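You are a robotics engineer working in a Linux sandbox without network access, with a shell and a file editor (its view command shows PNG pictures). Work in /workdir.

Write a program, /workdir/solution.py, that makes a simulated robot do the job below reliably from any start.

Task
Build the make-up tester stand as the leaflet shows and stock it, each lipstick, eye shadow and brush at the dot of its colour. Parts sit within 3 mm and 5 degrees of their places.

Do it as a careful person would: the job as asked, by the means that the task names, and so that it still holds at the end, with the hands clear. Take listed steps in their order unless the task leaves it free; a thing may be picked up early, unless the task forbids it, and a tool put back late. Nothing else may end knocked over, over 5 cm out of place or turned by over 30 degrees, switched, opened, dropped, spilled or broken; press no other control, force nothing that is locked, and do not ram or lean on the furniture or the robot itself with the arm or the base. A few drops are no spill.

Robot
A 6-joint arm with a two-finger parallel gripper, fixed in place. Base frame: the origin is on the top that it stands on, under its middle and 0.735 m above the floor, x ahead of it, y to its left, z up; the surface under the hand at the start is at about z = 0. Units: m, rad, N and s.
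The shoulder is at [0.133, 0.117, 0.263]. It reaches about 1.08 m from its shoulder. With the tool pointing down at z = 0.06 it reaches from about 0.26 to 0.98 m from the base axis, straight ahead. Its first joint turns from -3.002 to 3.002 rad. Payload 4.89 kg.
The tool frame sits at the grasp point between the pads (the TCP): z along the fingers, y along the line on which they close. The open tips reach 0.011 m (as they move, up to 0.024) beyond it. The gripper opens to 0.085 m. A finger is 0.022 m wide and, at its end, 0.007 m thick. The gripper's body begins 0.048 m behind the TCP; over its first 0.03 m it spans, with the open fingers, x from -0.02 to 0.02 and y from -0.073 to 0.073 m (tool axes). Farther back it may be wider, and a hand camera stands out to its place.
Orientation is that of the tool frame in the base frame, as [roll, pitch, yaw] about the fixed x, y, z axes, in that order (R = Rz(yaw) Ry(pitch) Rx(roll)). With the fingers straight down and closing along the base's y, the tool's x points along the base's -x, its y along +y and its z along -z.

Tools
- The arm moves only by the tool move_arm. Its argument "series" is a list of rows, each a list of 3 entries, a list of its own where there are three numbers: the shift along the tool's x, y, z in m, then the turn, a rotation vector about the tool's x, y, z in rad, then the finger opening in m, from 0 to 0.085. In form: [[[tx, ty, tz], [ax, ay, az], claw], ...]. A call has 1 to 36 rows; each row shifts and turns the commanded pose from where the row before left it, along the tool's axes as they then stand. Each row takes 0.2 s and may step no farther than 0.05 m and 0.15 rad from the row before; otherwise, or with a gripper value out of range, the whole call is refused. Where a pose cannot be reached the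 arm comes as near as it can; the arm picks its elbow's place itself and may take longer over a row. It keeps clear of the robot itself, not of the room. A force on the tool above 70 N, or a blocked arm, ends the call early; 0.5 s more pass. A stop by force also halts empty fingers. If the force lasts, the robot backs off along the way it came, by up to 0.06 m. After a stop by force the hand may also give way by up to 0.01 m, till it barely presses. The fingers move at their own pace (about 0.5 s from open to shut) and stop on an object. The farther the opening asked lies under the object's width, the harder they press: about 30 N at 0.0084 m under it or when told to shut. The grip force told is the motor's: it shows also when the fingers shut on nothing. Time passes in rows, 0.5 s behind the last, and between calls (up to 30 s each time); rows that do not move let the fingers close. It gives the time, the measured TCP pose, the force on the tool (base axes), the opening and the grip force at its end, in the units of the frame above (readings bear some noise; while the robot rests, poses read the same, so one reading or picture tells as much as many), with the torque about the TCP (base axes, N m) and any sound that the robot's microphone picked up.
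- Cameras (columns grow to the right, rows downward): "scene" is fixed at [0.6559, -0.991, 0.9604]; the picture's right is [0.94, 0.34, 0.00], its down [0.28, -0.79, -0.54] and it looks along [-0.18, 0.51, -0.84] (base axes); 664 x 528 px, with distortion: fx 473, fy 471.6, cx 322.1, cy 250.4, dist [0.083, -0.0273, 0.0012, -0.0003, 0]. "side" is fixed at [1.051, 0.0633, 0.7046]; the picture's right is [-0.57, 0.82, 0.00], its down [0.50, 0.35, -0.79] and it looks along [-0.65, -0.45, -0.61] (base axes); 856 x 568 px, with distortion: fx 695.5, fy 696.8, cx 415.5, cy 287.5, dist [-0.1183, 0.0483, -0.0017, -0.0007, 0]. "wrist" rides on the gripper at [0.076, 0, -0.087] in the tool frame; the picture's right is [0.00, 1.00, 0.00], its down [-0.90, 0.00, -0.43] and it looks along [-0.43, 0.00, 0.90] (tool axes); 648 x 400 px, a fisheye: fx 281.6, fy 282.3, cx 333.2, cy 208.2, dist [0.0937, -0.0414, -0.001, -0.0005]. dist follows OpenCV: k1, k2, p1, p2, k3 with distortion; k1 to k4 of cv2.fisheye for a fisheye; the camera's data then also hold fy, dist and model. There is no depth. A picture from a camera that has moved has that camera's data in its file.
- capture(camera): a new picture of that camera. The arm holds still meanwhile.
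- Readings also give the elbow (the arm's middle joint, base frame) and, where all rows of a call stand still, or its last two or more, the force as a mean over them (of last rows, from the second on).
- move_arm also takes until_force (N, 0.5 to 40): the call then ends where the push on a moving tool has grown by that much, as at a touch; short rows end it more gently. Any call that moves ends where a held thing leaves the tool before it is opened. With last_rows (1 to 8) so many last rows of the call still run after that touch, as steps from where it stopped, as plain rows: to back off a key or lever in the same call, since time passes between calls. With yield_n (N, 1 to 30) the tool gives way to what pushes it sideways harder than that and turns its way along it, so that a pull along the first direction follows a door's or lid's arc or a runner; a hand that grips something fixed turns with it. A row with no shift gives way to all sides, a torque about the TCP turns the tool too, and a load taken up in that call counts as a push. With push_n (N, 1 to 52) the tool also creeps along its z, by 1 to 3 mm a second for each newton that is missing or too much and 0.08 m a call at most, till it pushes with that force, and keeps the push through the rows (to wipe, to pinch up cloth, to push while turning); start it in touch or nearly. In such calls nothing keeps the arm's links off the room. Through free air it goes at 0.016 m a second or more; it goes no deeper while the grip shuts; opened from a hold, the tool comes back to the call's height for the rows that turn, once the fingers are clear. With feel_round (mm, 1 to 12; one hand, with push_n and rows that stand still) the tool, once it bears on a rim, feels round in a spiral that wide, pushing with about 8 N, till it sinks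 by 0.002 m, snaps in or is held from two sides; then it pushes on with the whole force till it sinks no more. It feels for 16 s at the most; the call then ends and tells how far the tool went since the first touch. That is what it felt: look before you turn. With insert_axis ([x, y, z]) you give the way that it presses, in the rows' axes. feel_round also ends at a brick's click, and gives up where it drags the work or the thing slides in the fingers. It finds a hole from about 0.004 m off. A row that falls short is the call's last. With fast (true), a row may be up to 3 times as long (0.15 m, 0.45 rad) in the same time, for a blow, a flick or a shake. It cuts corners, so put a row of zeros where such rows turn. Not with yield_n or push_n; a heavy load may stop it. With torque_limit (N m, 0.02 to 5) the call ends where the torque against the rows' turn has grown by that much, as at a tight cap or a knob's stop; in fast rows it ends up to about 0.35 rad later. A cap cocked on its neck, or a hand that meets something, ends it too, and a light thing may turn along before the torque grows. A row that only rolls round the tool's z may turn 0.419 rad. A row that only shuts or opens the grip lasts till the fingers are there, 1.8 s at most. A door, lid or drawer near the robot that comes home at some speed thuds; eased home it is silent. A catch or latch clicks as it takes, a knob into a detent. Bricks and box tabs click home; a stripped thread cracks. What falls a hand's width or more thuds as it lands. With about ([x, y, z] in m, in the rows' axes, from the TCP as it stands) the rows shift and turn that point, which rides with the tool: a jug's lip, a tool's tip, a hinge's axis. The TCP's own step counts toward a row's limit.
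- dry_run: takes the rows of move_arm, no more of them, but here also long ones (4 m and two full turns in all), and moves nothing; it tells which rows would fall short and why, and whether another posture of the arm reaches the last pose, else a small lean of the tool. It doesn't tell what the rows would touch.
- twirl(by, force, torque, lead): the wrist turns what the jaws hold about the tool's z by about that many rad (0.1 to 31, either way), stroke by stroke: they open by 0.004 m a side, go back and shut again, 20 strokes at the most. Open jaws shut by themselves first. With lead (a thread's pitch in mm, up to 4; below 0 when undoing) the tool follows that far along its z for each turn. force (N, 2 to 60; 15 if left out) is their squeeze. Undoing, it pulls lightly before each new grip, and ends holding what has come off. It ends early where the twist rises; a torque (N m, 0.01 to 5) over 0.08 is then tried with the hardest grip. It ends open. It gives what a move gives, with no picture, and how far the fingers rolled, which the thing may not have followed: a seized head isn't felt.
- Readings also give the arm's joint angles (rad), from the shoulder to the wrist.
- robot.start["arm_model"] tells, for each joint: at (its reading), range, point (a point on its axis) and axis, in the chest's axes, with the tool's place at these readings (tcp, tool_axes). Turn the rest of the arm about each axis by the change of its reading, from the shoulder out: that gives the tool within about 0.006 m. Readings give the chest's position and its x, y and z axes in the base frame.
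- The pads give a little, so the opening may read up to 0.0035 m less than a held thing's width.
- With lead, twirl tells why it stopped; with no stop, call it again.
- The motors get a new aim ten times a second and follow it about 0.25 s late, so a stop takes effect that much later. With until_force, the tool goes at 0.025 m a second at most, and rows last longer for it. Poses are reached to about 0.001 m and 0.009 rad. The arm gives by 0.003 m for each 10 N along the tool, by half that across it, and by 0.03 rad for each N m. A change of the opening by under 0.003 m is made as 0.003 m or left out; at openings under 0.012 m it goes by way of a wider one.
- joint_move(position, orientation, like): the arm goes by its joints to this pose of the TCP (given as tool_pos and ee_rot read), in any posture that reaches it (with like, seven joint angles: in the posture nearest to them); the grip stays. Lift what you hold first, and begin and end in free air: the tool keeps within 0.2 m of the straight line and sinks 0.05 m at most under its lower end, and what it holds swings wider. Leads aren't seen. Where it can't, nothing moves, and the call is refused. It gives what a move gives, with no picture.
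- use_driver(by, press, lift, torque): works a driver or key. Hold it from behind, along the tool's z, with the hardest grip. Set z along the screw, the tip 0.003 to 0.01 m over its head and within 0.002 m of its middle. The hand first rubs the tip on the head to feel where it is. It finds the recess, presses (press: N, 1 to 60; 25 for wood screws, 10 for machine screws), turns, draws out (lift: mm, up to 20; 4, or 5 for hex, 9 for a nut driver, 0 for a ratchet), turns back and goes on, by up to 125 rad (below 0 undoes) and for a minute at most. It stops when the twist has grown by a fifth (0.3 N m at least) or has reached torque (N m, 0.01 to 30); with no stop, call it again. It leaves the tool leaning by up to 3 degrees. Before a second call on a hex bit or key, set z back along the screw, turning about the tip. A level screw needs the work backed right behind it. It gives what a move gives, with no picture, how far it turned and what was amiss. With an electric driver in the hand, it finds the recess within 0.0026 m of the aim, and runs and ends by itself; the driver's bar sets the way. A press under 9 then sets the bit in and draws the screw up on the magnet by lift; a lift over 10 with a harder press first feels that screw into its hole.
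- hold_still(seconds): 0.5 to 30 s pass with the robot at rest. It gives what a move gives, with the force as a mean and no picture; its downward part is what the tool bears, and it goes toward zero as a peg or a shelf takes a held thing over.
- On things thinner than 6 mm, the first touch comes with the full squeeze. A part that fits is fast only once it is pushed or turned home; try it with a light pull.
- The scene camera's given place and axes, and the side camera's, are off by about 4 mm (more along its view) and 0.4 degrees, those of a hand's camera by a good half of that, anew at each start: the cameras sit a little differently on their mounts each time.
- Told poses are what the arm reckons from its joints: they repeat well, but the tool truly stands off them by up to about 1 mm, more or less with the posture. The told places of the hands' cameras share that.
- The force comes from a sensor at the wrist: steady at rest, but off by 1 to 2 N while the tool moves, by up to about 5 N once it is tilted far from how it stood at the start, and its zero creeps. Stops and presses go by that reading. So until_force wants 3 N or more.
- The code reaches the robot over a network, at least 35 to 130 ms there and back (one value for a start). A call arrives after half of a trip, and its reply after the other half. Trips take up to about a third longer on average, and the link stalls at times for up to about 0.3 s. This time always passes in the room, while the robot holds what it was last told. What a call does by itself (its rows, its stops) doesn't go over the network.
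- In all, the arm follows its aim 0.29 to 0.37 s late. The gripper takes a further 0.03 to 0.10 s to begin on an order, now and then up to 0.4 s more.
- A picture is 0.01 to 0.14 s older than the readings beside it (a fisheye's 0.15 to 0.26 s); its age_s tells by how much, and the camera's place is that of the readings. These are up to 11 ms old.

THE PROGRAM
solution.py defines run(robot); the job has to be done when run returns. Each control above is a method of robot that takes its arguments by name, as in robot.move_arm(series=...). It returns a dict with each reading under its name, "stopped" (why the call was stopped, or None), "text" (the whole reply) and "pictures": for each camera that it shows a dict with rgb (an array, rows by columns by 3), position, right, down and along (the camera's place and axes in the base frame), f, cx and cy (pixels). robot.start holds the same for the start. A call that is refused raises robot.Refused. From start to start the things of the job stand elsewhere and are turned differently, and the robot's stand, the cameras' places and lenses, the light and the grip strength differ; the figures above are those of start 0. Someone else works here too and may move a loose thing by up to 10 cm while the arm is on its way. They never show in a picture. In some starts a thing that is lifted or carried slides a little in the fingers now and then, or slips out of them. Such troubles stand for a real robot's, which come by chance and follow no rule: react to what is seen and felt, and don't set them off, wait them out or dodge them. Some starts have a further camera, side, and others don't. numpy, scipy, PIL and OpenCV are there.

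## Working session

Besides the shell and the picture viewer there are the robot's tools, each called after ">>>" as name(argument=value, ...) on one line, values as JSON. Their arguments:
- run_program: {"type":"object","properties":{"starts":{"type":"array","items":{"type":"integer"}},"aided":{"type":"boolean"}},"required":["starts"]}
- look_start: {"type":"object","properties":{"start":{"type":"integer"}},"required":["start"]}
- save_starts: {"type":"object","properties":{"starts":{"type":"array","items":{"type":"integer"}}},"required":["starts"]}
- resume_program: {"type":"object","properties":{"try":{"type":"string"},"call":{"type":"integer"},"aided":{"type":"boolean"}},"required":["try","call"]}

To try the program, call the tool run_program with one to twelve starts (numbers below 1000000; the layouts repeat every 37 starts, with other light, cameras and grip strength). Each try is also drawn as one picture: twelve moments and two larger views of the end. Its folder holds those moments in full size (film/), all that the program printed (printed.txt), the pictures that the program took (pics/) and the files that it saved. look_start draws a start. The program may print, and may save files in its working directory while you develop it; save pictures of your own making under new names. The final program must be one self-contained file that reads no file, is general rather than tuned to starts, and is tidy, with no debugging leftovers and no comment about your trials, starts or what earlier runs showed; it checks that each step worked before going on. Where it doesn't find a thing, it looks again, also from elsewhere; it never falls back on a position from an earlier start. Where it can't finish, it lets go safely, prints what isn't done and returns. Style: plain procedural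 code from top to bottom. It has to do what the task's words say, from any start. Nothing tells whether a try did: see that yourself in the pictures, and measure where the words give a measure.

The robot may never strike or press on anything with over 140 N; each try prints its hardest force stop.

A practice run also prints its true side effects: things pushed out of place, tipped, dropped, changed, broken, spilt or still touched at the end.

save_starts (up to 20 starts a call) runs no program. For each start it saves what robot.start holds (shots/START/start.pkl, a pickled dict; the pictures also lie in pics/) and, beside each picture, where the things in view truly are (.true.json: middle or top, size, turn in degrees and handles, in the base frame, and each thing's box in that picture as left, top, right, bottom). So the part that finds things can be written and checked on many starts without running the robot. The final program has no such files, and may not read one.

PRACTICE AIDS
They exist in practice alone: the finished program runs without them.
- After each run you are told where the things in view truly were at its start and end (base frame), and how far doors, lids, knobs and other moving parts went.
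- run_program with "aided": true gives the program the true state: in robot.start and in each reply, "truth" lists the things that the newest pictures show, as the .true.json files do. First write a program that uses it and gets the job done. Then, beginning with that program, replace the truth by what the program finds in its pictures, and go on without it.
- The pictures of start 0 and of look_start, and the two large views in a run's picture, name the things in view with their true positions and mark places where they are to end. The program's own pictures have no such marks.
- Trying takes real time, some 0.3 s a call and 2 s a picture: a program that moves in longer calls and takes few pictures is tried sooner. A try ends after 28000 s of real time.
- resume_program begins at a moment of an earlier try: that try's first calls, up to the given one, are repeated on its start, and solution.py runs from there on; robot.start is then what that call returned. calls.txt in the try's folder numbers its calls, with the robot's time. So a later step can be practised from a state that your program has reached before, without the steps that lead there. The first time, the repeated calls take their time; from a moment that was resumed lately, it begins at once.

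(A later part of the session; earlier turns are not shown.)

>>> run_program(starts=[161,162,163,164,165,166,167,168,169,170,171,172])

```text
start 161: the program ran to its end; ended at 957 s after 456 calls; force stops 0; side effects: none; picture: runs/059_start161/film.png
truly, at the start (base frame, m): tester stand base middle [0.438, -0.36, 0.012], turned 90.0 degrees; lipstick riser middle [0.154, -0.459, 0.018], turned -9.0 degrees; beige lipstick middle [0.763, -0.323, 0.04], turned -64.0 degrees; pink lipstick middle [0.769, -0.25, 0.04], turned 25.0 degrees; orange lipstick middle [0.822, -0.337, 0.04], turned -3.0 degrees; red lipstick middle [0.638, -0.242, 0.04], turned -167.0 degrees; purple lipstick middle [0.687, -0.38, 0.04], turned -141.0 degrees; brown lipstick middle [0.814, -0.261, 0.04], turned 95.0 degrees; blue eye shadow middle [0.786, -0.458, 0.013], turned -3.0 degrees; teal eye shadow middle [0.643, -0.425, 0.013], turned -13.0 degrees; green eye shadow middle [0.846, -0.438, 0.013], turned 58.0 degrees; yellow eye shadow middle [0.704, -0.479, 0.013], turned -18.0 degrees; grey eye shadow middle [0.749, -0.398, 0.013], turned -3.0 degrees; bronzer brush middle [0.228, -0.347, 0.071], turned -9.0 degrees; blush brush middle [0.277, -0.355, 0.067], turned -9.0 degrees; eye brush middle [0.178, -0.339, 0.062], turned -9.0 degrees
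truly, at the end (base frame, m): tester stand base middle [0.438, -0.36, 0.012], turned 90.0 degrees; lipstick riser middle [0.429, -0.382, 0.031], turned 90.0 degrees; beige lipstick middle [0.429, -0.465, 0.066], turned 176.0 degrees; pink lipstick middle [0.428, -0.432, 0.066], turned -65.0 degrees; orange lipstick middle [0.429, -0.399, 0.066], turned -93.0 degrees; red lipstick middle [0.429, -0.366, 0.066], turned -123.0 degrees; purple lipstick middle [0.43, -0.333, 0.066], turned -67.0 degrees; brown lipstick middle [0.43, -0.3, 0.066], turned -174.0 degrees; blue eye shadow middle [0.493, -0.462, 0.026], turned -48.0 degrees; teal eye shadow middle [0.493, -0.411, 0.026], turned -74.0 degrees; green eye shadow middle [0.494, -0.36, 0.026], turned -33.0 degrees; yellow eye shadow middle [0.495, -0.309, 0.026], turned 41.0 degrees; grey eye shadow middle [0.495, -0.258, 0.026], turned 57.0 degrees; bronzer brush middle [0.377, -0.25, 0.072], turned 125.0 degrees; blush brush middle [0.413, -0.25, 0.068], turned 141.0 degrees; eye brush middle [0.449, -0.25, 0.063], turned 21.0 degrees
The stand is built and stocked.

start 162: the program ran to its end; ended at 908 s after 447 calls; force stops 0; side effects: none; picture: runs/059_start162/film.png
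truly, at the start (base frame, m): tester stand base middle [0.377, -0.45, 0.012], turned -33.0 degrees; lipstick riser middle [0.471, -0.78, 0.018], turned -96.0 degrees; beige lipstick middle [0.34, -0.14, 0.04], turned 90.0 degrees; pink lipstick middle [0.283, -0.122, 0.04], turned 16.0 degrees; orange lipstick middle [0.34, -0.07, 0.04], turned 90.0 degrees; red lipstick middle [0.254, -0.237, 0.04], turned 143.0 degrees; purple lipstick middle [0.319, -0.21, 0.04], turned -57.0 degrees; brown lipstick middle [0.262, -0.082, 0.04], turned -48.0 degrees; blue eye shadow middle [0.463, -0.1, 0.013], turned 90.0 degrees; teal eye shadow middle [0.385, -0.258, 0.013], turned 91.0 degrees; green eye shadow middle [0.405, -0.06, 0.013], turned 90.0 degrees; yellow eye shadow middle [0.454, -0.237, 0.013], turned -5.0 degrees; grey eye shadow middle [0.388, -0.178, 0.013], turned -58.0 degrees; bronzer brush middle [0.345, -0.754, 0.071], turned 85.0 degrees; blush brush middle [0.35, -0.704, 0.067], turned 85.0 degrees; eye brush middle [0.341, -0.803, 0.062], turned 85.0 degrees
truly, at the end (base frame, m): tester stand base middle [0.377, -0.45, 0.012], turned -33.0 degrees; lipstick riser middle [0.363, -0.432, 0.031], turned -33.0 degrees; beige lipstick middle [0.293, -0.387, 0.066], turned 27.0 degrees; pink lipstick middle [0.321, -0.405, 0.066], turned 28.0 degrees; orange lipstick middle [0.349, -0.423, 0.066], turned 87.0 degrees; red lipstick middle [0.376, -0.441, 0.066], turned 140.0 degrees; purple lipstick middle [0.404, -0.459, 0.066], turned -90.0 degrees; brown lipstick middle [0.433, -0.477, 0.066], turned -36.0 degrees; blue eye shadow middle [0.26, -0.442, 0.026], turned -123.0 degrees; teal eye shadow middle [0.304, -0.47, 0.026], turned 178.0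 degrees; green eye shadow middle [0.346, -0.497, 0.026], turned 27.0 degrees; yellow eye shadow middle [0.389, -0.525, 0.026], turned -83.0 degrees; grey eye shadow middle [0.432, -0.553, 0.026], turned -91.0 degrees; bronzer brush middle [0.503, -0.458, 0.072], turned 82.0 degrees; blush brush middle [0.483, -0.488, 0.068], turned -8.0 degrees; eye brush middle [0.463, -0.518, 0.063], turned -84.0 degrees
The stand is built and stocked.

start 163: the program ran to its end; ended at 1001 s after 467 calls; force stops 0; side effects: none; picture: runs/059_start163/film.png
truly, at the start (base frame, m): tester stand base middle [0.441, -0.396, 0.012], turned 81.0 degrees; lipstick riser middle [0.169, -0.422, 0.018], turned 0.0 degrees; beige lipstick middle [0.775, -0.357, 0.04], turned 165.0 degrees; pink lipstick middle [0.699, -0.225, 0.036], turned 139.0 degrees; orange lipstick middle [0.798, -0.31, 0.04], turned -72.0 degrees; red lipstick middle [0.66, -0.261, 0.04], turned 51.0 degrees; purple lipstick middle [0.671, -0.339, 0.04], turned -145.0 degrees; brown lipstick middle [0.884, -0.227, 0.036], turned 39.0 degrees; blue eye shadow middle [0.8, -0.463, 0.013], turned 0.0 degrees; teal eye shadow middle [0.639, -0.394, 0.013], turned 25.0 degrees; green eye shadow middle [0.856, -0.426, 0.013], turned 143.0 degrees; yellow eye shadow middle [0.738, -0.462, 0.013], turned 12.0 degrees; grey eye shadow middle [0.76, -0.405, 0.013], turned 0.0 degrees; bronzer brush middle [0.225, -0.318, 0.071], turned -1.0 degrees; blush brush middle [0.275, -0.319, 0.067], turned -1.0 degrees; eye brush middle [0.175, -0.318, 0.062], turned -1.0 degrees
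truly, at the end (base frame, m): tester stand base middle [0.441, -0.396, 0.012], turned 81.0 degrees; lipstick riser middle [0.43, -0.417, 0.031], turned 81.0 degrees; beige lipstick middle [0.418, -0.498, 0.066], turned 66.0 degrees; pink lipstick middle [0.423, -0.466, 0.066], turned 40.0 degrees; orange lipstick middle [0.428, -0.433, 0.066], turned -5.0 degrees; red lipstick middle [0.433, -0.401, 0.066], turned 102.0 degrees; purple lipstick middle [0.438, -0.369, 0.066], turned -94.0 degrees; brown lipstick middle [0.443, -0.335, 0.066], turned 106.0 degrees; blue eye shadow middle [0.481, -0.505, 0.026], turned -53.0 degrees; teal eye shadow middle [0.489, -0.455, 0.026], turned 59.0 degrees; green eye shadow middle [0.497, -0.404, 0.026], turned 45.0 degrees; yellow eye shadow middle [0.505, -0.354, 0.026], turned 34.0 degrees; grey eye shadow middle [0.512, -0.303, 0.026], turned 51.0 degrees; bronzer brush middle [0.396, -0.278, 0.072], turned 112.0 degrees; blush brush middle [0.432, -0.283, 0.068], turned -9.0 degrees; eye brush middle [0.468, -0.288, 0.063], turned 35.0 degrees
The stand is built and stocked.

start 164: the program ran to its end; ended at 1010 s after 476 calls; force stops 0; side effects: none; picture: runs/059_start164/film.png
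truly, at the start (base frame, m): tester stand base middle [0.379, -0.463, 0.012], turned 173.0 degrees; lipstick riser middle [0.468, -0.746, 0.018], turned 101.0 degrees; beige lipstick middle [0.311, -0.169, 0.04], turned -88.0 degrees; pink lipstick middle [0.267, -0.224, 0.04], turned -45.0 degrees; orange lipstick middle [0.34, -0.12, 0.04], turned 90.0 degrees; red lipstick middle [0.253, -0.306, 0.04], turned -70.0 degrees; purple lipstick middle [0.352, -0.252, 0.04], turned 126.0 degrees; brown lipstick middle [0.227, -0.162, 0.036], turned 57.0 degrees; blue eye shadow middle [0.433, -0.133, 0.013], turned -139.0 degrees; teal eye shadow middle [0.405, -0.27, 0.013], turned 90.0 degrees; green eye shadow middle [0.396, -0.067, 0.013], turned 157.0 degrees; yellow eye shadow middle [0.463, -0.23, 0.013], turned 90.0 degrees; grey eye shadow middle [0.405, -0.19, 0.013], turned 90.0 degrees; bronzer brush middle [0.336, -0.716, 0.071], turned 101.0 degrees; blush brush middle [0.326, -0.667, 0.067], turned 101.0 degrees; eye brush middle [0.346, -0.765, 0.062], turned 101.0 degrees
truly, at the end (base frame, m): tester stand base middle [0.379, -0.463, 0.012], turned 173.0 degrees; lipstick riser middle [0.401, -0.474, 0.031], turned -7.0 degrees; beige lipstick middle [0.482, -0.484, 0.066], turned -94.0 degrees; pink lipstick middle [0.449, -0.48, 0.066], turned -20.0 degrees; orange lipstick middle [0.417, -0.476, 0.066], turned 98.0 degrees; red lipstick middle [0.385, -0.472, 0.066], turned -46.0 degrees; purple lipstick middle [0.352, -0.469, 0.066], turned 134.0 degrees; brown lipstick middle [0.319, -0.465, 0.066], turned 81.0 degrees; blue eye shadow middle [0.488, -0.419, 0.026], turned -100.0 degrees; teal eye shadow middle [0.437, -0.413, 0.026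], turned -172.0 degrees; green eye shadow middle [0.387, -0.407, 0.026], turned -90.0 degrees; yellow eye shadow middle [0.336, -0.401, 0.026], turned 124.0 degrees; grey eye shadow middle [0.284, -0.396, 0.026], turned 53.0 degrees; bronzer brush middle [0.263, -0.512, 0.072], turned 125.0 degrees; blush brush middle [0.267, -0.476, 0.068], turned -70.0 degrees; eye brush middle [0.272, -0.44, 0.063], turned 21.0 degrees
The yellow eye shadow was not picked up: the fingers did not get it clear.
The stand is built and stocked.

start 165: the program ran to its end; ended at 943 s after 444 calls; force stops 0; side effects: none; picture: runs/059_start165/film.png
truly, at the start (base frame, m): tester stand base middle [0.538, -0.043, 0.012], turned 37.0 degrees; lipstick riser middle [0.376, -0.286, 0.018], turned 43.0 degrees; beige lipstick middle [0.689, 0.197, 0.04], turned 110.0 degrees; pink lipstick middle [0.648, 0.285, 0.04], turned 133.0 degrees; orange lipstick middle [0.757, 0.276, 0.04], turned 45.0 degrees; red lipstick middle [0.619, 0.216, 0.04], turned 45.0 degrees; purple lipstick middle [0.664, 0.152, 0.04], turned 75.0 degrees; brown lipstick middle [0.767, 0.326, 0.04], turned 68.0 degrees; blue eye shadow middle [0.822, 0.168, 0.013], turned 45.0 degrees; teal eye shadow middle [0.697, 0.124, 0.013], turned 45.0 degrees; green eye shadow middle [0.81, 0.237, 0.013], turned 45.0 degrees; yellow eye shadow middle [0.75, 0.094, 0.013], turned 64.0 degrees; grey eye shadow middle [0.753, 0.18, 0.013], turned 45.0 degrees; bronzer brush middle [0.314, -0.193, 0.071], turned 41.0 degrees; blush brush middle [0.352, -0.16, 0.067], turned 41.0 degrees; eye brush middle [0.276, -0.225, 0.062], turned 41.0 degrees
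truly, at the end (base frame, m): tester stand base middle [0.538, -0.044, 0.012], turned 37.0 degrees; lipstick riser middle [0.516, -0.05, 0.031], turned 37.0 degrees; beige lipstick middle [0.45, -0.1, 0.066], turned 72.0 degrees; pink lipstick middle [0.476, -0.08, 0.066], turned 170.0 degrees; orange lipstick middle [0.503, -0.06, 0.066], turned 37.0 degrees; red lipstick middle [0.529, -0.04, 0.066], turned 82.0 degrees; purple lipstick middle [0.555, -0.02, 0.066], turned 172.0 degrees; brown lipstick middle [0.581, -0.001, 0.066], turned 119.0 degrees; blue eye shadow middle [0.491, -0.15, 0.026], turned 127.0 degrees; teal eye shadow middle [0.531, -0.119, 0.026], turned -8.0 degrees; green eye shadow middle [0.572, -0.088, 0.026], turned -19.0 degrees; yellow eye shadow middle [0.612, -0.057, 0.026], turned 145.0 degrees; grey eye shadow middle [0.653, -0.026, 0.026], turned 83.0 degrees; bronzer brush middle [0.589, 0.072, 0.072], turned 138.0 degrees; blush brush middle [0.61, 0.044, 0.068], turned 78.0 degrees; eye brush middle [0.632, 0.015, 0.063], turned 19.0 degrees
The stand is built and stocked.

start 166: the program ran to its end; ended at 978 s after 466 calls; force stops 0; side effects: none; picture: runs/059_start166/film.png
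truly, at the start (base frame, m): tester stand base middle [0.53, -0.034, 0.012], turned 38.0 degrees; lipstick riser middle [0.337, -0.343, 0.018], turned 38.0 degrees; beige lipstick middle [0.712, 0.252, 0.04], turned -42.0 degrees; pink lipstick middle [0.668, 0.265, 0.04], turned 45.0 degrees; orange lipstick middle [0.757, 0.276, 0.04], turned 45.0 degrees; red lipstick middle [0.609, 0.285, 0.036], turned 16.0 degrees; purple lipstick middle [0.637, 0.135, 0.04], turned 165.0 degrees; brown lipstick middle [0.738, 0.355, 0.04], turned -149.0 degrees; blue eye shadow middle [0.832, 0.175, 0.013], turned 134.0 degrees; teal eye shadow middle [0.697, 0.124, 0.013], turned 45.0 degrees; green eye shadow middle [0.824, 0.269, 0.013], turned 169.0 degrees; yellow eye shadow middle [0.8, 0.11, 0.013], turned 21.0 degrees; grey eye shadow middle [0.757, 0.217, 0.013], turned -34.0 degrees; bronzer brush middle [0.305, -0.212, 0.071], turned 38.0 degrees; blush brush middle [0.345, -0.182, 0.067], turned 38.0 degrees; eye brush middle [0.266, -0.243, 0.062], turned 38.0 degrees
truly, at the end (base frame, m): tester stand base middle [0.53, -0.034, 0.012], turned 38.0 degrees; lipstick riser middle [0.508, -0.041, 0.031], turned 38.0 degrees; beige lipstick middle [0.443, -0.091, 0.066], turned -4.0 degrees; pink lipstick middle [0.469, -0.071, 0.066], turned 83.0 degrees; orange lipstick middle [0.496, -0.051, 0.066], turned 82.0 degrees; red lipstick middle [0.521, -0.031, 0.066], turned 54.0 degrees; purple lipstick middle [0.548, -0.01, 0.066], turned -158.0 degrees; brown lipstick middle [0.574, 0.009, 0.066], turned -111.0 degrees; blue eye shadow middle [0.484, -0.14, 0.026], turned -144.0 degrees; teal eye shadow middle [0.523, -0.109, 0.026], turned -7.0 degrees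; green eye shadow middle [0.564, -0.078, 0.026], turned 117.0 degrees; yellow eye shadow middle [0.605, -0.047, 0.026], turned 13.0 degrees; grey eye shadow middle [0.645, -0.016, 0.026], turned 4.0 degrees; bronzer brush middle [0.58, 0.083, 0.072], turned 151.0 degrees; blush brush middle [0.601, 0.054, 0.068], turned 61.0 degrees; eye brush middle [0.624, 0.025, 0.063], turned 75.0 degrees
The stand is built and stocked.

start 167: the program ran to its end; ended at 975 s after 478 calls; force stops 0; side effects: none; picture: runs/059_start167/film.png
truly, at the start (base frame, m): tester stand base middle [0.563, -0.066, 0.012], turned 99.0 degrees; lipstick riser middle [0.343, -0.327, 0.018], turned 37.0 degrees; beige lipstick middle [0.691, 0.234, 0.04], turned 14.0 degrees; pink lipstick middle [0.622, 0.303, 0.036], turned -90.0 degrees; orange lipstick middle [0.757, 0.276, 0.04], turned 45.0 degrees; red lipstick middle [0.53, 0.201, 0.036], turned -118.0 degrees; purple lipstick middle [0.665, 0.206, 0.04], turned 24.0 degrees; brown lipstick middle [0.684, 0.365, 0.036], turned 138.0 degrees; blue eye shadow middle [0.841, 0.188, 0.013], turned -5.0 degrees; teal eye shadow middle [0.656, 0.127, 0.013], turned 171.0 degrees; green eye shadow middle [0.809, 0.263, 0.013], turned 10.0 degrees; yellow eye shadow middle [0.776, 0.087, 0.013], turned -38.0 degrees; grey eye shadow middle [0.76, 0.204, 0.013], turned -113.0 degrees; bronzer brush middle [0.312, -0.196, 0.071], turned 37.0 degrees; blush brush middle [0.351, -0.165, 0.067], turned 37.0 degrees; eye brush middle [0.272, -0.226, 0.062], turned 37.0 degrees
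truly, at the end (base frame, m): tester stand base middle [0.563, -0.067, 0.012], turned 99.0 degrees; lipstick riser middle [0.559, -0.089, 0.031], turned 99.0 degrees; beige lipstick middle [0.572, -0.17, 0.066], turned 68.0 degrees; pink lipstick middle [0.567, -0.138, 0.066], turned -36.0 degrees; orange lipstick middle [0.562, -0.105, 0.066], turned 114.0 degrees; red lipstick middle [0.556, -0.072, 0.066], turned -64.0 degrees; purple lipstick middle [0.551, -0.04, 0.066], turned 78.0 degrees; brown lipstick middle [0.545, -0.007, 0.066], turned -138.0 degrees; blue eye shadow middle [0.634, -0.158, 0.026], turned -174.0 degrees; teal eye shadow middle [0.627, -0.108, 0.026], turned -161.0 degrees; green eye shadow middle [0.619, -0.058, 0.026], turned -26.0 degrees; yellow eye shadow middle [0.611, -0.007, 0.026], turned -15.0 degrees; grey eye shadow middle [0.602, 0.043, 0.026], turned -89.0 degrees; bronzer brush middle [0.484, 0.032, 0.072], turned 167.0 degrees; blush brush middle [0.52, 0.038, 0.068], turned 92.0 degrees; eye brush middle [0.556, 0.043, 0.063], turned 106.0 degrees
The stand is built and stocked.

start 168: the program ran to its end; ended at 938 s after 448 calls; force stops 0; side effects: none; picture: runs/059_start168/film.png
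truly, at the start (base frame, m): tester stand base middle [0.537, -0.01, 0.012], turned -33.0 degrees; lipstick riser middle [0.358, -0.289, 0.018], turned 51.0 degrees; beige lipstick middle [0.74, 0.245, 0.04], turned -47.0 degrees; pink lipstick middle [0.656, 0.286, 0.04], turned 146.0 degrees; orange lipstick middle [0.757, 0.276, 0.04], turned 45.0 degrees; red lipstick middle [0.614, 0.244, 0.04], turned -22.0 degrees; purple lipstick middle [0.658, 0.177, 0.04], turned 45.0 degrees; brown lipstick middle [0.716, 0.392, 0.036], turned 56.0 degrees; blue eye shadow middle [0.843, 0.175, 0.013], turned -90.0 degrees; teal eye shadow middle [0.671, 0.121, 0.013], turned -80.0 degrees; green eye shadow middle [0.81, 0.237, 0.013], turned 45.0 degrees; yellow eye shadow middle [0.775, 0.105, 0.013], turned 56.0 degrees; grey eye shadow middle [0.753, 0.18, 0.013], turned 45.0 degrees; bronzer brush middle [0.297, -0.169, 0.071], turned 51.0 degrees; blush brush middle [0.329, -0.13, 0.067], turned 51.0 degrees; eye brush middle [0.266, -0.208, 0.062], turned 51.0 degrees
truly, at the end (base frame, m): tester stand base middle [0.537, -0.011, 0.012], turned -33.0 degrees; lipstick riser middle [0.523, 0.008, 0.031], turned -33.0 degrees; beige lipstick middle [0.454, 0.053, 0.066], turned -126.0 degrees; pink lipstick middle [0.482, 0.036, 0.066], turned 113.0 degrees; orange lipstick middle [0.51, 0.017, 0.066], turned 12.0 degrees; red lipstick middle [0.537, -0.001, 0.066], turned -56.0 degrees; purple lipstick middle [0.565, -0.019, 0.066], turned 11.0 degrees; brown lipstick middle [0.592, -0.037, 0.066], turned 23.0 degrees; blue eye shadow middle [0.42, -0.002, 0.026], turned -78.0 degrees; teal eye shadow middle [0.463, -0.03, 0.026], turned -158.0 degrees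; green eye shadow middle [0.506, -0.058, 0.026], turned 91.0 degrees; yellow eye shadow middle [0.549, -0.086, 0.026], turned -22.0 degrees; grey eye shadow middle [0.592, -0.113, 0.026], turned 12.0 degrees; bronzer brush middle [0.663, -0.019, 0.072], turned 78.0 degrees; blush brush middle [0.643, -0.049, 0.068], turned -58.0 degrees; eye brush middle [0.623, -0.08, 0.063], turned 18.0 degrees
The stand is built and stocked.

start 169: the program ran to its end; ended at 1017 s after 496 calls; force stops 0; side effects: none; picture: runs/059_start169/film.png
truly, at the start (base frame, m): tester stand base middle [0.601, 0.044, 0.012], turned -52.0 degrees; lipstick riser middle [0.45, -0.217, 0.018], turned 41.0 degrees; beige lipstick middle [0.778, 0.297, 0.04], turned 45.0 degrees; pink lipstick middle [0.675, 0.356, 0.036], turned -36.0 degrees; orange lipstick middle [0.827, 0.346, 0.04], turned 45.0 degrees; red lipstick middle [0.689, 0.286, 0.04], turned 45.0 degrees; purple lipstick middle [0.704, 0.232, 0.04], turned -79.0 degrees; brown lipstick middle [0.846, 0.399, 0.04], turned -72.0 degrees; blue eye shadow middle [0.893, 0.238, 0.013], turned 45.0 degrees; teal eye shadow middle [0.767, 0.194, 0.013], turned 45.0 degrees; green eye shadow middle [0.88, 0.308, 0.013], turned 45.0 degrees; yellow eye shadow middle [0.841, 0.169, 0.013], turned 75.0 degrees; grey eye shadow middle [0.793, 0.249, 0.013], turned 47.0 degrees; bronzer brush middle [0.411, -0.088, 0.071], turned 41.0 degrees; blush brush middle [0.449, -0.055, 0.067], turned 41.0 degrees; eye brush middle [0.374, -0.121, 0.062], turned 41.0 degrees
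truly, at the end (base frame, m): tester stand base middle [0.601, 0.045, 0.012], turned -52.0 degrees; lipstick riser middle [0.593, 0.067, 0.031], turned 128.0 degrees; beige lipstick middle [0.543, 0.132, 0.066], turned -52.0 degrees; pink lipstick middle [0.563, 0.106, 0.066], turned 2.0 degrees; orange lipstick middle [0.583, 0.08, 0.066], turned -37.0 degrees; red lipstick middle [0.604, 0.054, 0.066], turned 74.0 degrees; purple lipstick middle [0.624, 0.027, 0.066], turned -41.0 degrees; brown lipstick middle [0.644, 0.001, 0.066], turned -124.0 degrees; blue eye shadow middle [0.494, 0.091, 0.026], turned 37.0 degrees; teal eye shadow middle [0.525, 0.051, 0.026], turned 72.0 degrees; green eye shadow middle [0.556, 0.01, 0.026], turned 85.0 degrees; yellow eye shadow middle [0.587, -0.031, 0.026], turned 157.0 degrees; grey eye shadow middle [0.619, -0.07, 0.026], turned -5.0 degrees; bronzer brush middle [0.717, -0.005, 0.072], turned 19.0 degrees; blush brush middle [0.688, -0.026, 0.068], turned -131.0 degrees; eye brush middle [0.66, -0.049, 0.063], turned -101.0 degrees
The stand is built and stocked.

start 170: the program ran to its end; ended at 924 s after 445 calls; force stops 0; side effects: none; picture: runs/059_start170/film.png
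truly, at the start (base frame, m): tester stand base middle [0.407, -0.456, 0.012], turned -172.0 degrees; lipstick riser middle [0.468, -0.783, 0.018], turned 76.0 degrees; beige lipstick middle [0.363, -0.159, 0.04], turned -20.0 degrees; pink lipstick middle [0.261, -0.121, 0.04], turned 103.0 degrees; orange lipstick middle [0.345, -0.098, 0.04], turned 169.0 degrees; red lipstick middle [0.229, -0.282, 0.036], turned -100.0 degrees; purple lipstick middle [0.363, -0.212, 0.04], turned -87.0 degrees; brown lipstick middle [0.264, -0.044, 0.04], turned 42.0 degrees; blue eye shadow middle [0.471, -0.107, 0.013], turned 88.0 degrees; teal eye shadow middle [0.41, -0.226, 0.013], turned 88.0 degrees; green eye shadow middle [0.405, -0.051, 0.013], turned 61.0 degrees; yellow eye shadow middle [0.469, -0.187, 0.013], turned 88.0 degrees; grey eye shadow middle [0.421, -0.136, 0.013], turned 176.0 degrees; bronzer brush middle [0.362, -0.699, 0.071], turned 76.0 degrees; blush brush middle [0.374, -0.651, 0.067], turned 76.0 degrees; eye brush middle [0.35, -0.748, 0.062], turned 76.0 degrees
truly, at the end (base frame, m): tester stand base middle [0.407, -0.456, 0.012], turned -172.0 degrees; lipstick riser middle [0.43, -0.461, 0.031], turned 8.0 degrees; beige lipstick middle [0.512, -0.449, 0.066], turned -147.0 degrees; pink lipstick middle [0.479, -0.454, 0.066], turned -24.0 degrees; orange lipstick middle [0.447, -0.458, 0.066], turned 176.0 degrees; red lipstick middle [0.414, -0.463, 0.066], turned -63.0 degrees; purple lipstick middle [0.382, -0.468, 0.066], turned -64.0 degrees; brown lipstick middle [0.349, -0.473, 0.066], turned 65.0 degrees; blue eye shadow middle [0.5, -0.386, 0.026], turned -8.0 degrees; teal eye shadow middle [0.449, -0.394, 0.026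], turned -129.0 degrees; green eye shadow middle [0.399, -0.401, 0.026], turned -170.0 degrees; yellow eye shadow middle [0.349, -0.408, 0.026], turned 115.0 degrees; grey eye shadow middle [0.298, -0.416, 0.026], turned 155.0 degrees; bronzer brush middle [0.307, -0.533, 0.072], turned 114.0 degrees; blush brush middle [0.301, -0.498, 0.068], turned -66.0 degrees; eye brush middle [0.297, -0.463, 0.063], turned 9.0 degrees
The yellow eye shadow was not picked up: the fingers did not get it clear.
The stand is built and stocked.

start 171: the program ran to its end; ended at 1111 s after 504 calls; force stops 0; side effects: none; picture: runs/059_start171/film.png
truly, at the start (base frame, m): tester stand base middle [0.365, -0.46, 0.012], turned 89.0 degrees; lipstick riser middle [0.475, -0.778, 0.018], turned 88.0 degrees; beige lipstick middle [0.34, -0.14, 0.04], turned 90.0 degrees; pink lipstick middle [0.263, -0.144, 0.04], turned 43.0 degrees; orange lipstick middle [0.34, -0.07, 0.04], turned 90.0 degrees; red lipstick middle [0.267, -0.198, 0.04], turned -91.0 degrees; purple lipstick middle [0.314, -0.264, 0.04], turned -178.0 degrees; brown lipstick middle [0.228, -0.049, 0.036], turned 0.0 degrees; blue eye shadow middle [0.469, -0.116, 0.013], turned 142.0 degrees; teal eye shadow middle [0.361, -0.204, 0.013], turned 145.0 degrees; green eye shadow middle [0.389, -0.032, 0.013], turned -123.0 degrees; yellow eye shadow middle [0.463, -0.18, 0.013], turned 90.0 degrees; grey eye shadow middle [0.396, -0.131, 0.013], turned -97.0 degrees; bronzer brush middle [0.355, -0.718, 0.071], turned 88.0 degrees; blush brush middle [0.357, -0.668, 0.067], turned 88.0 degrees; eye brush middle [0.353, -0.768, 0.062], turned 88.0 degrees
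truly, at the end (base frame, m): tester stand base middle [0.365, -0.46, 0.012], turned 89.0 degrees; lipstick riser middle [0.357, -0.481, 0.031], turned 89.0 degrees; beige lipstick middle [0.355, -0.563, 0.066], turned -16.0 degrees; pink lipstick middle [0.356, -0.531, 0.066], turned 11.0 degrees; orange lipstick middle [0.356, -0.498, 0.066], turned 178.0 degrees; red lipstick middle [0.358, -0.465, 0.066], turned -137.0 degrees; purple lipstick middle [0.359, -0.432, 0.066], turned 92.0 degrees; brown lipstick middle [0.36, -0.399, 0.066], turned 89.0 degrees; blue eye shadow middle [0.418, -0.563, 0.026], turned 56.0 degrees; teal eye shadow middle [0.42, -0.513, 0.026], turned -171.0 degrees; green eye shadow middle [0.421, -0.462, 0.026], turned -80.0 degrees; yellow eye shadow middle [0.423, -0.411, 0.026], turned 134.0 degrees; grey eye shadow middle [0.423, -0.359, 0.026], turned -39.0 degrees; bronzer brush middle [0.355, -0.718, 0.071], turned 88.0 degrees; blush brush middle [0.357, -0.668, 0.067], turned 88.0 degrees; eye brush middle [0.353, -0.768, 0.062], turned 88.0 degrees
The mirror slipped out of the fingers.
Stopped: a step of the leaflet could not be finished
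Not done: mirror, header, eye brush, blush brush, bronzer brush

start 172: the program ran to its end; ended at 699 s after 333 calls; force stops 0; side effects: none; picture: runs/059_start172/film.png
truly, at the start (base frame, m): tester stand base middle [0.537, -0.03, 0.012], turned 136.0 degrees; lipstick riser middle [0.345, -0.316, 0.018], turned 43.0 degrees; beige lipstick middle [0.698, 0.19, 0.04], turned 3.0 degrees; pink lipstick middle [0.606, 0.281, 0.036], turned 91.0 degrees; orange lipstick middle [0.756, 0.255, 0.04], turned 106.0 degrees; red lipstick middle [0.573, 0.206, 0.04], turned -130.0 degrees; purple lipstick middle [0.616, 0.151, 0.04], turned 48.0 degrees; brown lipstick middle [0.58, 0.391, 0.036], turned -119.0 degrees; blue eye shadow middle [0.817, 0.156, 0.013], turned 127.0 degrees; teal eye shadow middle [0.693, 0.092, 0.013], turned 139.0 degrees; green eye shadow middle [0.81, 0.237, 0.013], turned 45.0 degrees; yellow eye shadow middle [0.793, 0.104, 0.013], turned -46.0 degrees; grey eye shadow middle [0.753, 0.18, 0.013], turned 45.0 degrees; bronzer brush middle [0.301, -0.188, 0.071], turned 43.0 degrees; blush brush middle [0.338, -0.154, 0.067], turned 43.0 degrees; eye brush middle [0.264, -0.222, 0.062], turned 43.0 degrees
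truly, at the end (base frame, m): tester stand base middle [0.537, -0.03, 0.012], turned 136.0 degrees; lipstick riser middle [0.548, -0.051, 0.031], turned -44.0 degrees; beige lipstick middle [0.607, -0.108, 0.066], turned -100.0 degrees; pink lipstick middle [0.583, -0.086, 0.066], turned 47.0 degrees; orange lipstick middle [0.683, -0.044, 0.009], turned 39.0 degrees; red lipstick middle [0.536, -0.04, 0.066], turned 126.0 degrees; purple lipstick middle [0.512, -0.016, 0.066], turned 4.0 degrees; brown lipstick middle [0.488, 0.006, 0.066], turned -162.0 degrees; blue eye shadow middle [0.817, 0.156, 0.013], turned 127.0 degrees; teal eye shadow middle [0.693, 0.092, 0.013], turned 139.0 degrees; green eye shadow middle [0.81, 0.237, 0.013], turned 45.0 degrees; yellow eye shadow middle [0.793, 0.104, 0.013], turned -46.0 degrees; grey eye shadow middle [0.753, 0.18, 0.013], turned 45.0 degrees; bronzer brush middle [0.301, -0.188, 0.071], turned 43.0 degrees; blush brush middle [0.338, -0.154, 0.067], turned 43.0 degrees; eye brush middle [0.264, -0.222, 0.062], turned 43.0 degrees
The orange lipstick slipped out of the fingers.
The orange lipstick slipped out of the fingers.
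Stopped: a step of the leaflet could not be finished
Not done: orange lipstick, blue eye shadow, teal eye shadow, green eye shadow, yellow eye shadow, grey eye shadow, left post, right post, mirror, header, eye brush, blush brush, bronzer brush
```

```bash
cd /workdir && cmp solution.py /tmp/solution_059.py && cat /tmp/seq.py; tail -75 runs/059_start171/calls.txt | tr '\n' ';'; echo; cat runs/059_start171/printed.txt
```

```text
import sys,glob
run=sys.argv[1]
L=[l.split() for l in open(f'runs/{run}/calls.txt')]
P=sorted(glob.glob(f'runs/{run}/pics/*.png'))
P=[p.split('/')[-1][:-4] for p in P if not p.split('/')[-1].startswith('000')]
k=0;n=0;out=[]
for l in L:
    if l[3]=='capture':
        out.append(f'{"."*n}{P[k]}@{l[1]}'.replace('_wrist','')); k+=1;n=0
    else: n+=1
print(' '.join(out[int(sys.argv[2]):]))
430 925.8 s move_arm;431 925.9 s capture;432 931.1 s move_arm;433 931.2 s capture;434 934.5 s move_arm;435 934.6 s capture;436 940.3 s move_arm;437 940.4 s capture;438 943.8 s move_arm;439 943.9 s capture;440 947.5 s move_arm;441 947.6 s capture;442 949.0 s capture;443 949.2 s capture;444 953.8 s move_arm;445 953.9 s capture;446 957.0 s move_arm;447 957.1 s capture;448 960.7 s move_arm;449 960.7 s capture;450 966.9 s move_arm;451 967.0 s capture;452 972.1 s move_arm;453 972.2 s capture;454 978.6 s move_arm;455 978.7 s capture;456 985.7 s move_arm;457 985.8 s capture;458 989.4 s move_arm;459 989.4 s capture;460 993.8 s move_arm;461 993.9 s capture;462 1003.0 s move_arm;463 1003.0 s capture;464 1008.2 s move_arm;465 1008.3 s capture;466 1012.7 s move_arm;467 1012.7 s capture;468 1018.6 s move_arm;469 1018.6 s capture;470 1023.5 s move_arm;471 1023.5 s capture;472 1027.5 s move_arm;473 1027.7 s capture;474 1034.4 s move_arm;475 1034.5 s capture;476 1037.6 s move_arm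;477 1037.7 s capture;478 1040.8 s move_arm;479 1040.9 s capture;480 1049.3 s move_arm;481 1049.4 s capture;482 1053.0 s move_arm;483 1053.0 s capture;484 1059.4 s move_arm;485 1059.5 s capture;486 1064.5 s move_arm;487 1064.6 s capture;488 1068.0 s move_arm;489 1068.1 s capture;490 1072.9 s move_arm;491 1072.9 s capture;492 1082.3 s move_arm;493 1082.4 s capture;494 1086.0 s move_arm;495 1086.0 s capture;496 1091.0 s move_arm;497 1091.1 s capture;498 1098.3 s move_arm;499 1098.4 s capture;500 1101.3 s move_arm;501 1101.4 s capture;502 1107.2 s move_arm;503 1107.2 s capture;504 1111.3 s move_arm;
The mirror slipped out of the fingers.
Stopped: a step of the leaflet could not be finished
Not done: mirror, header, eye brush, blush brush, bronzer brush
```

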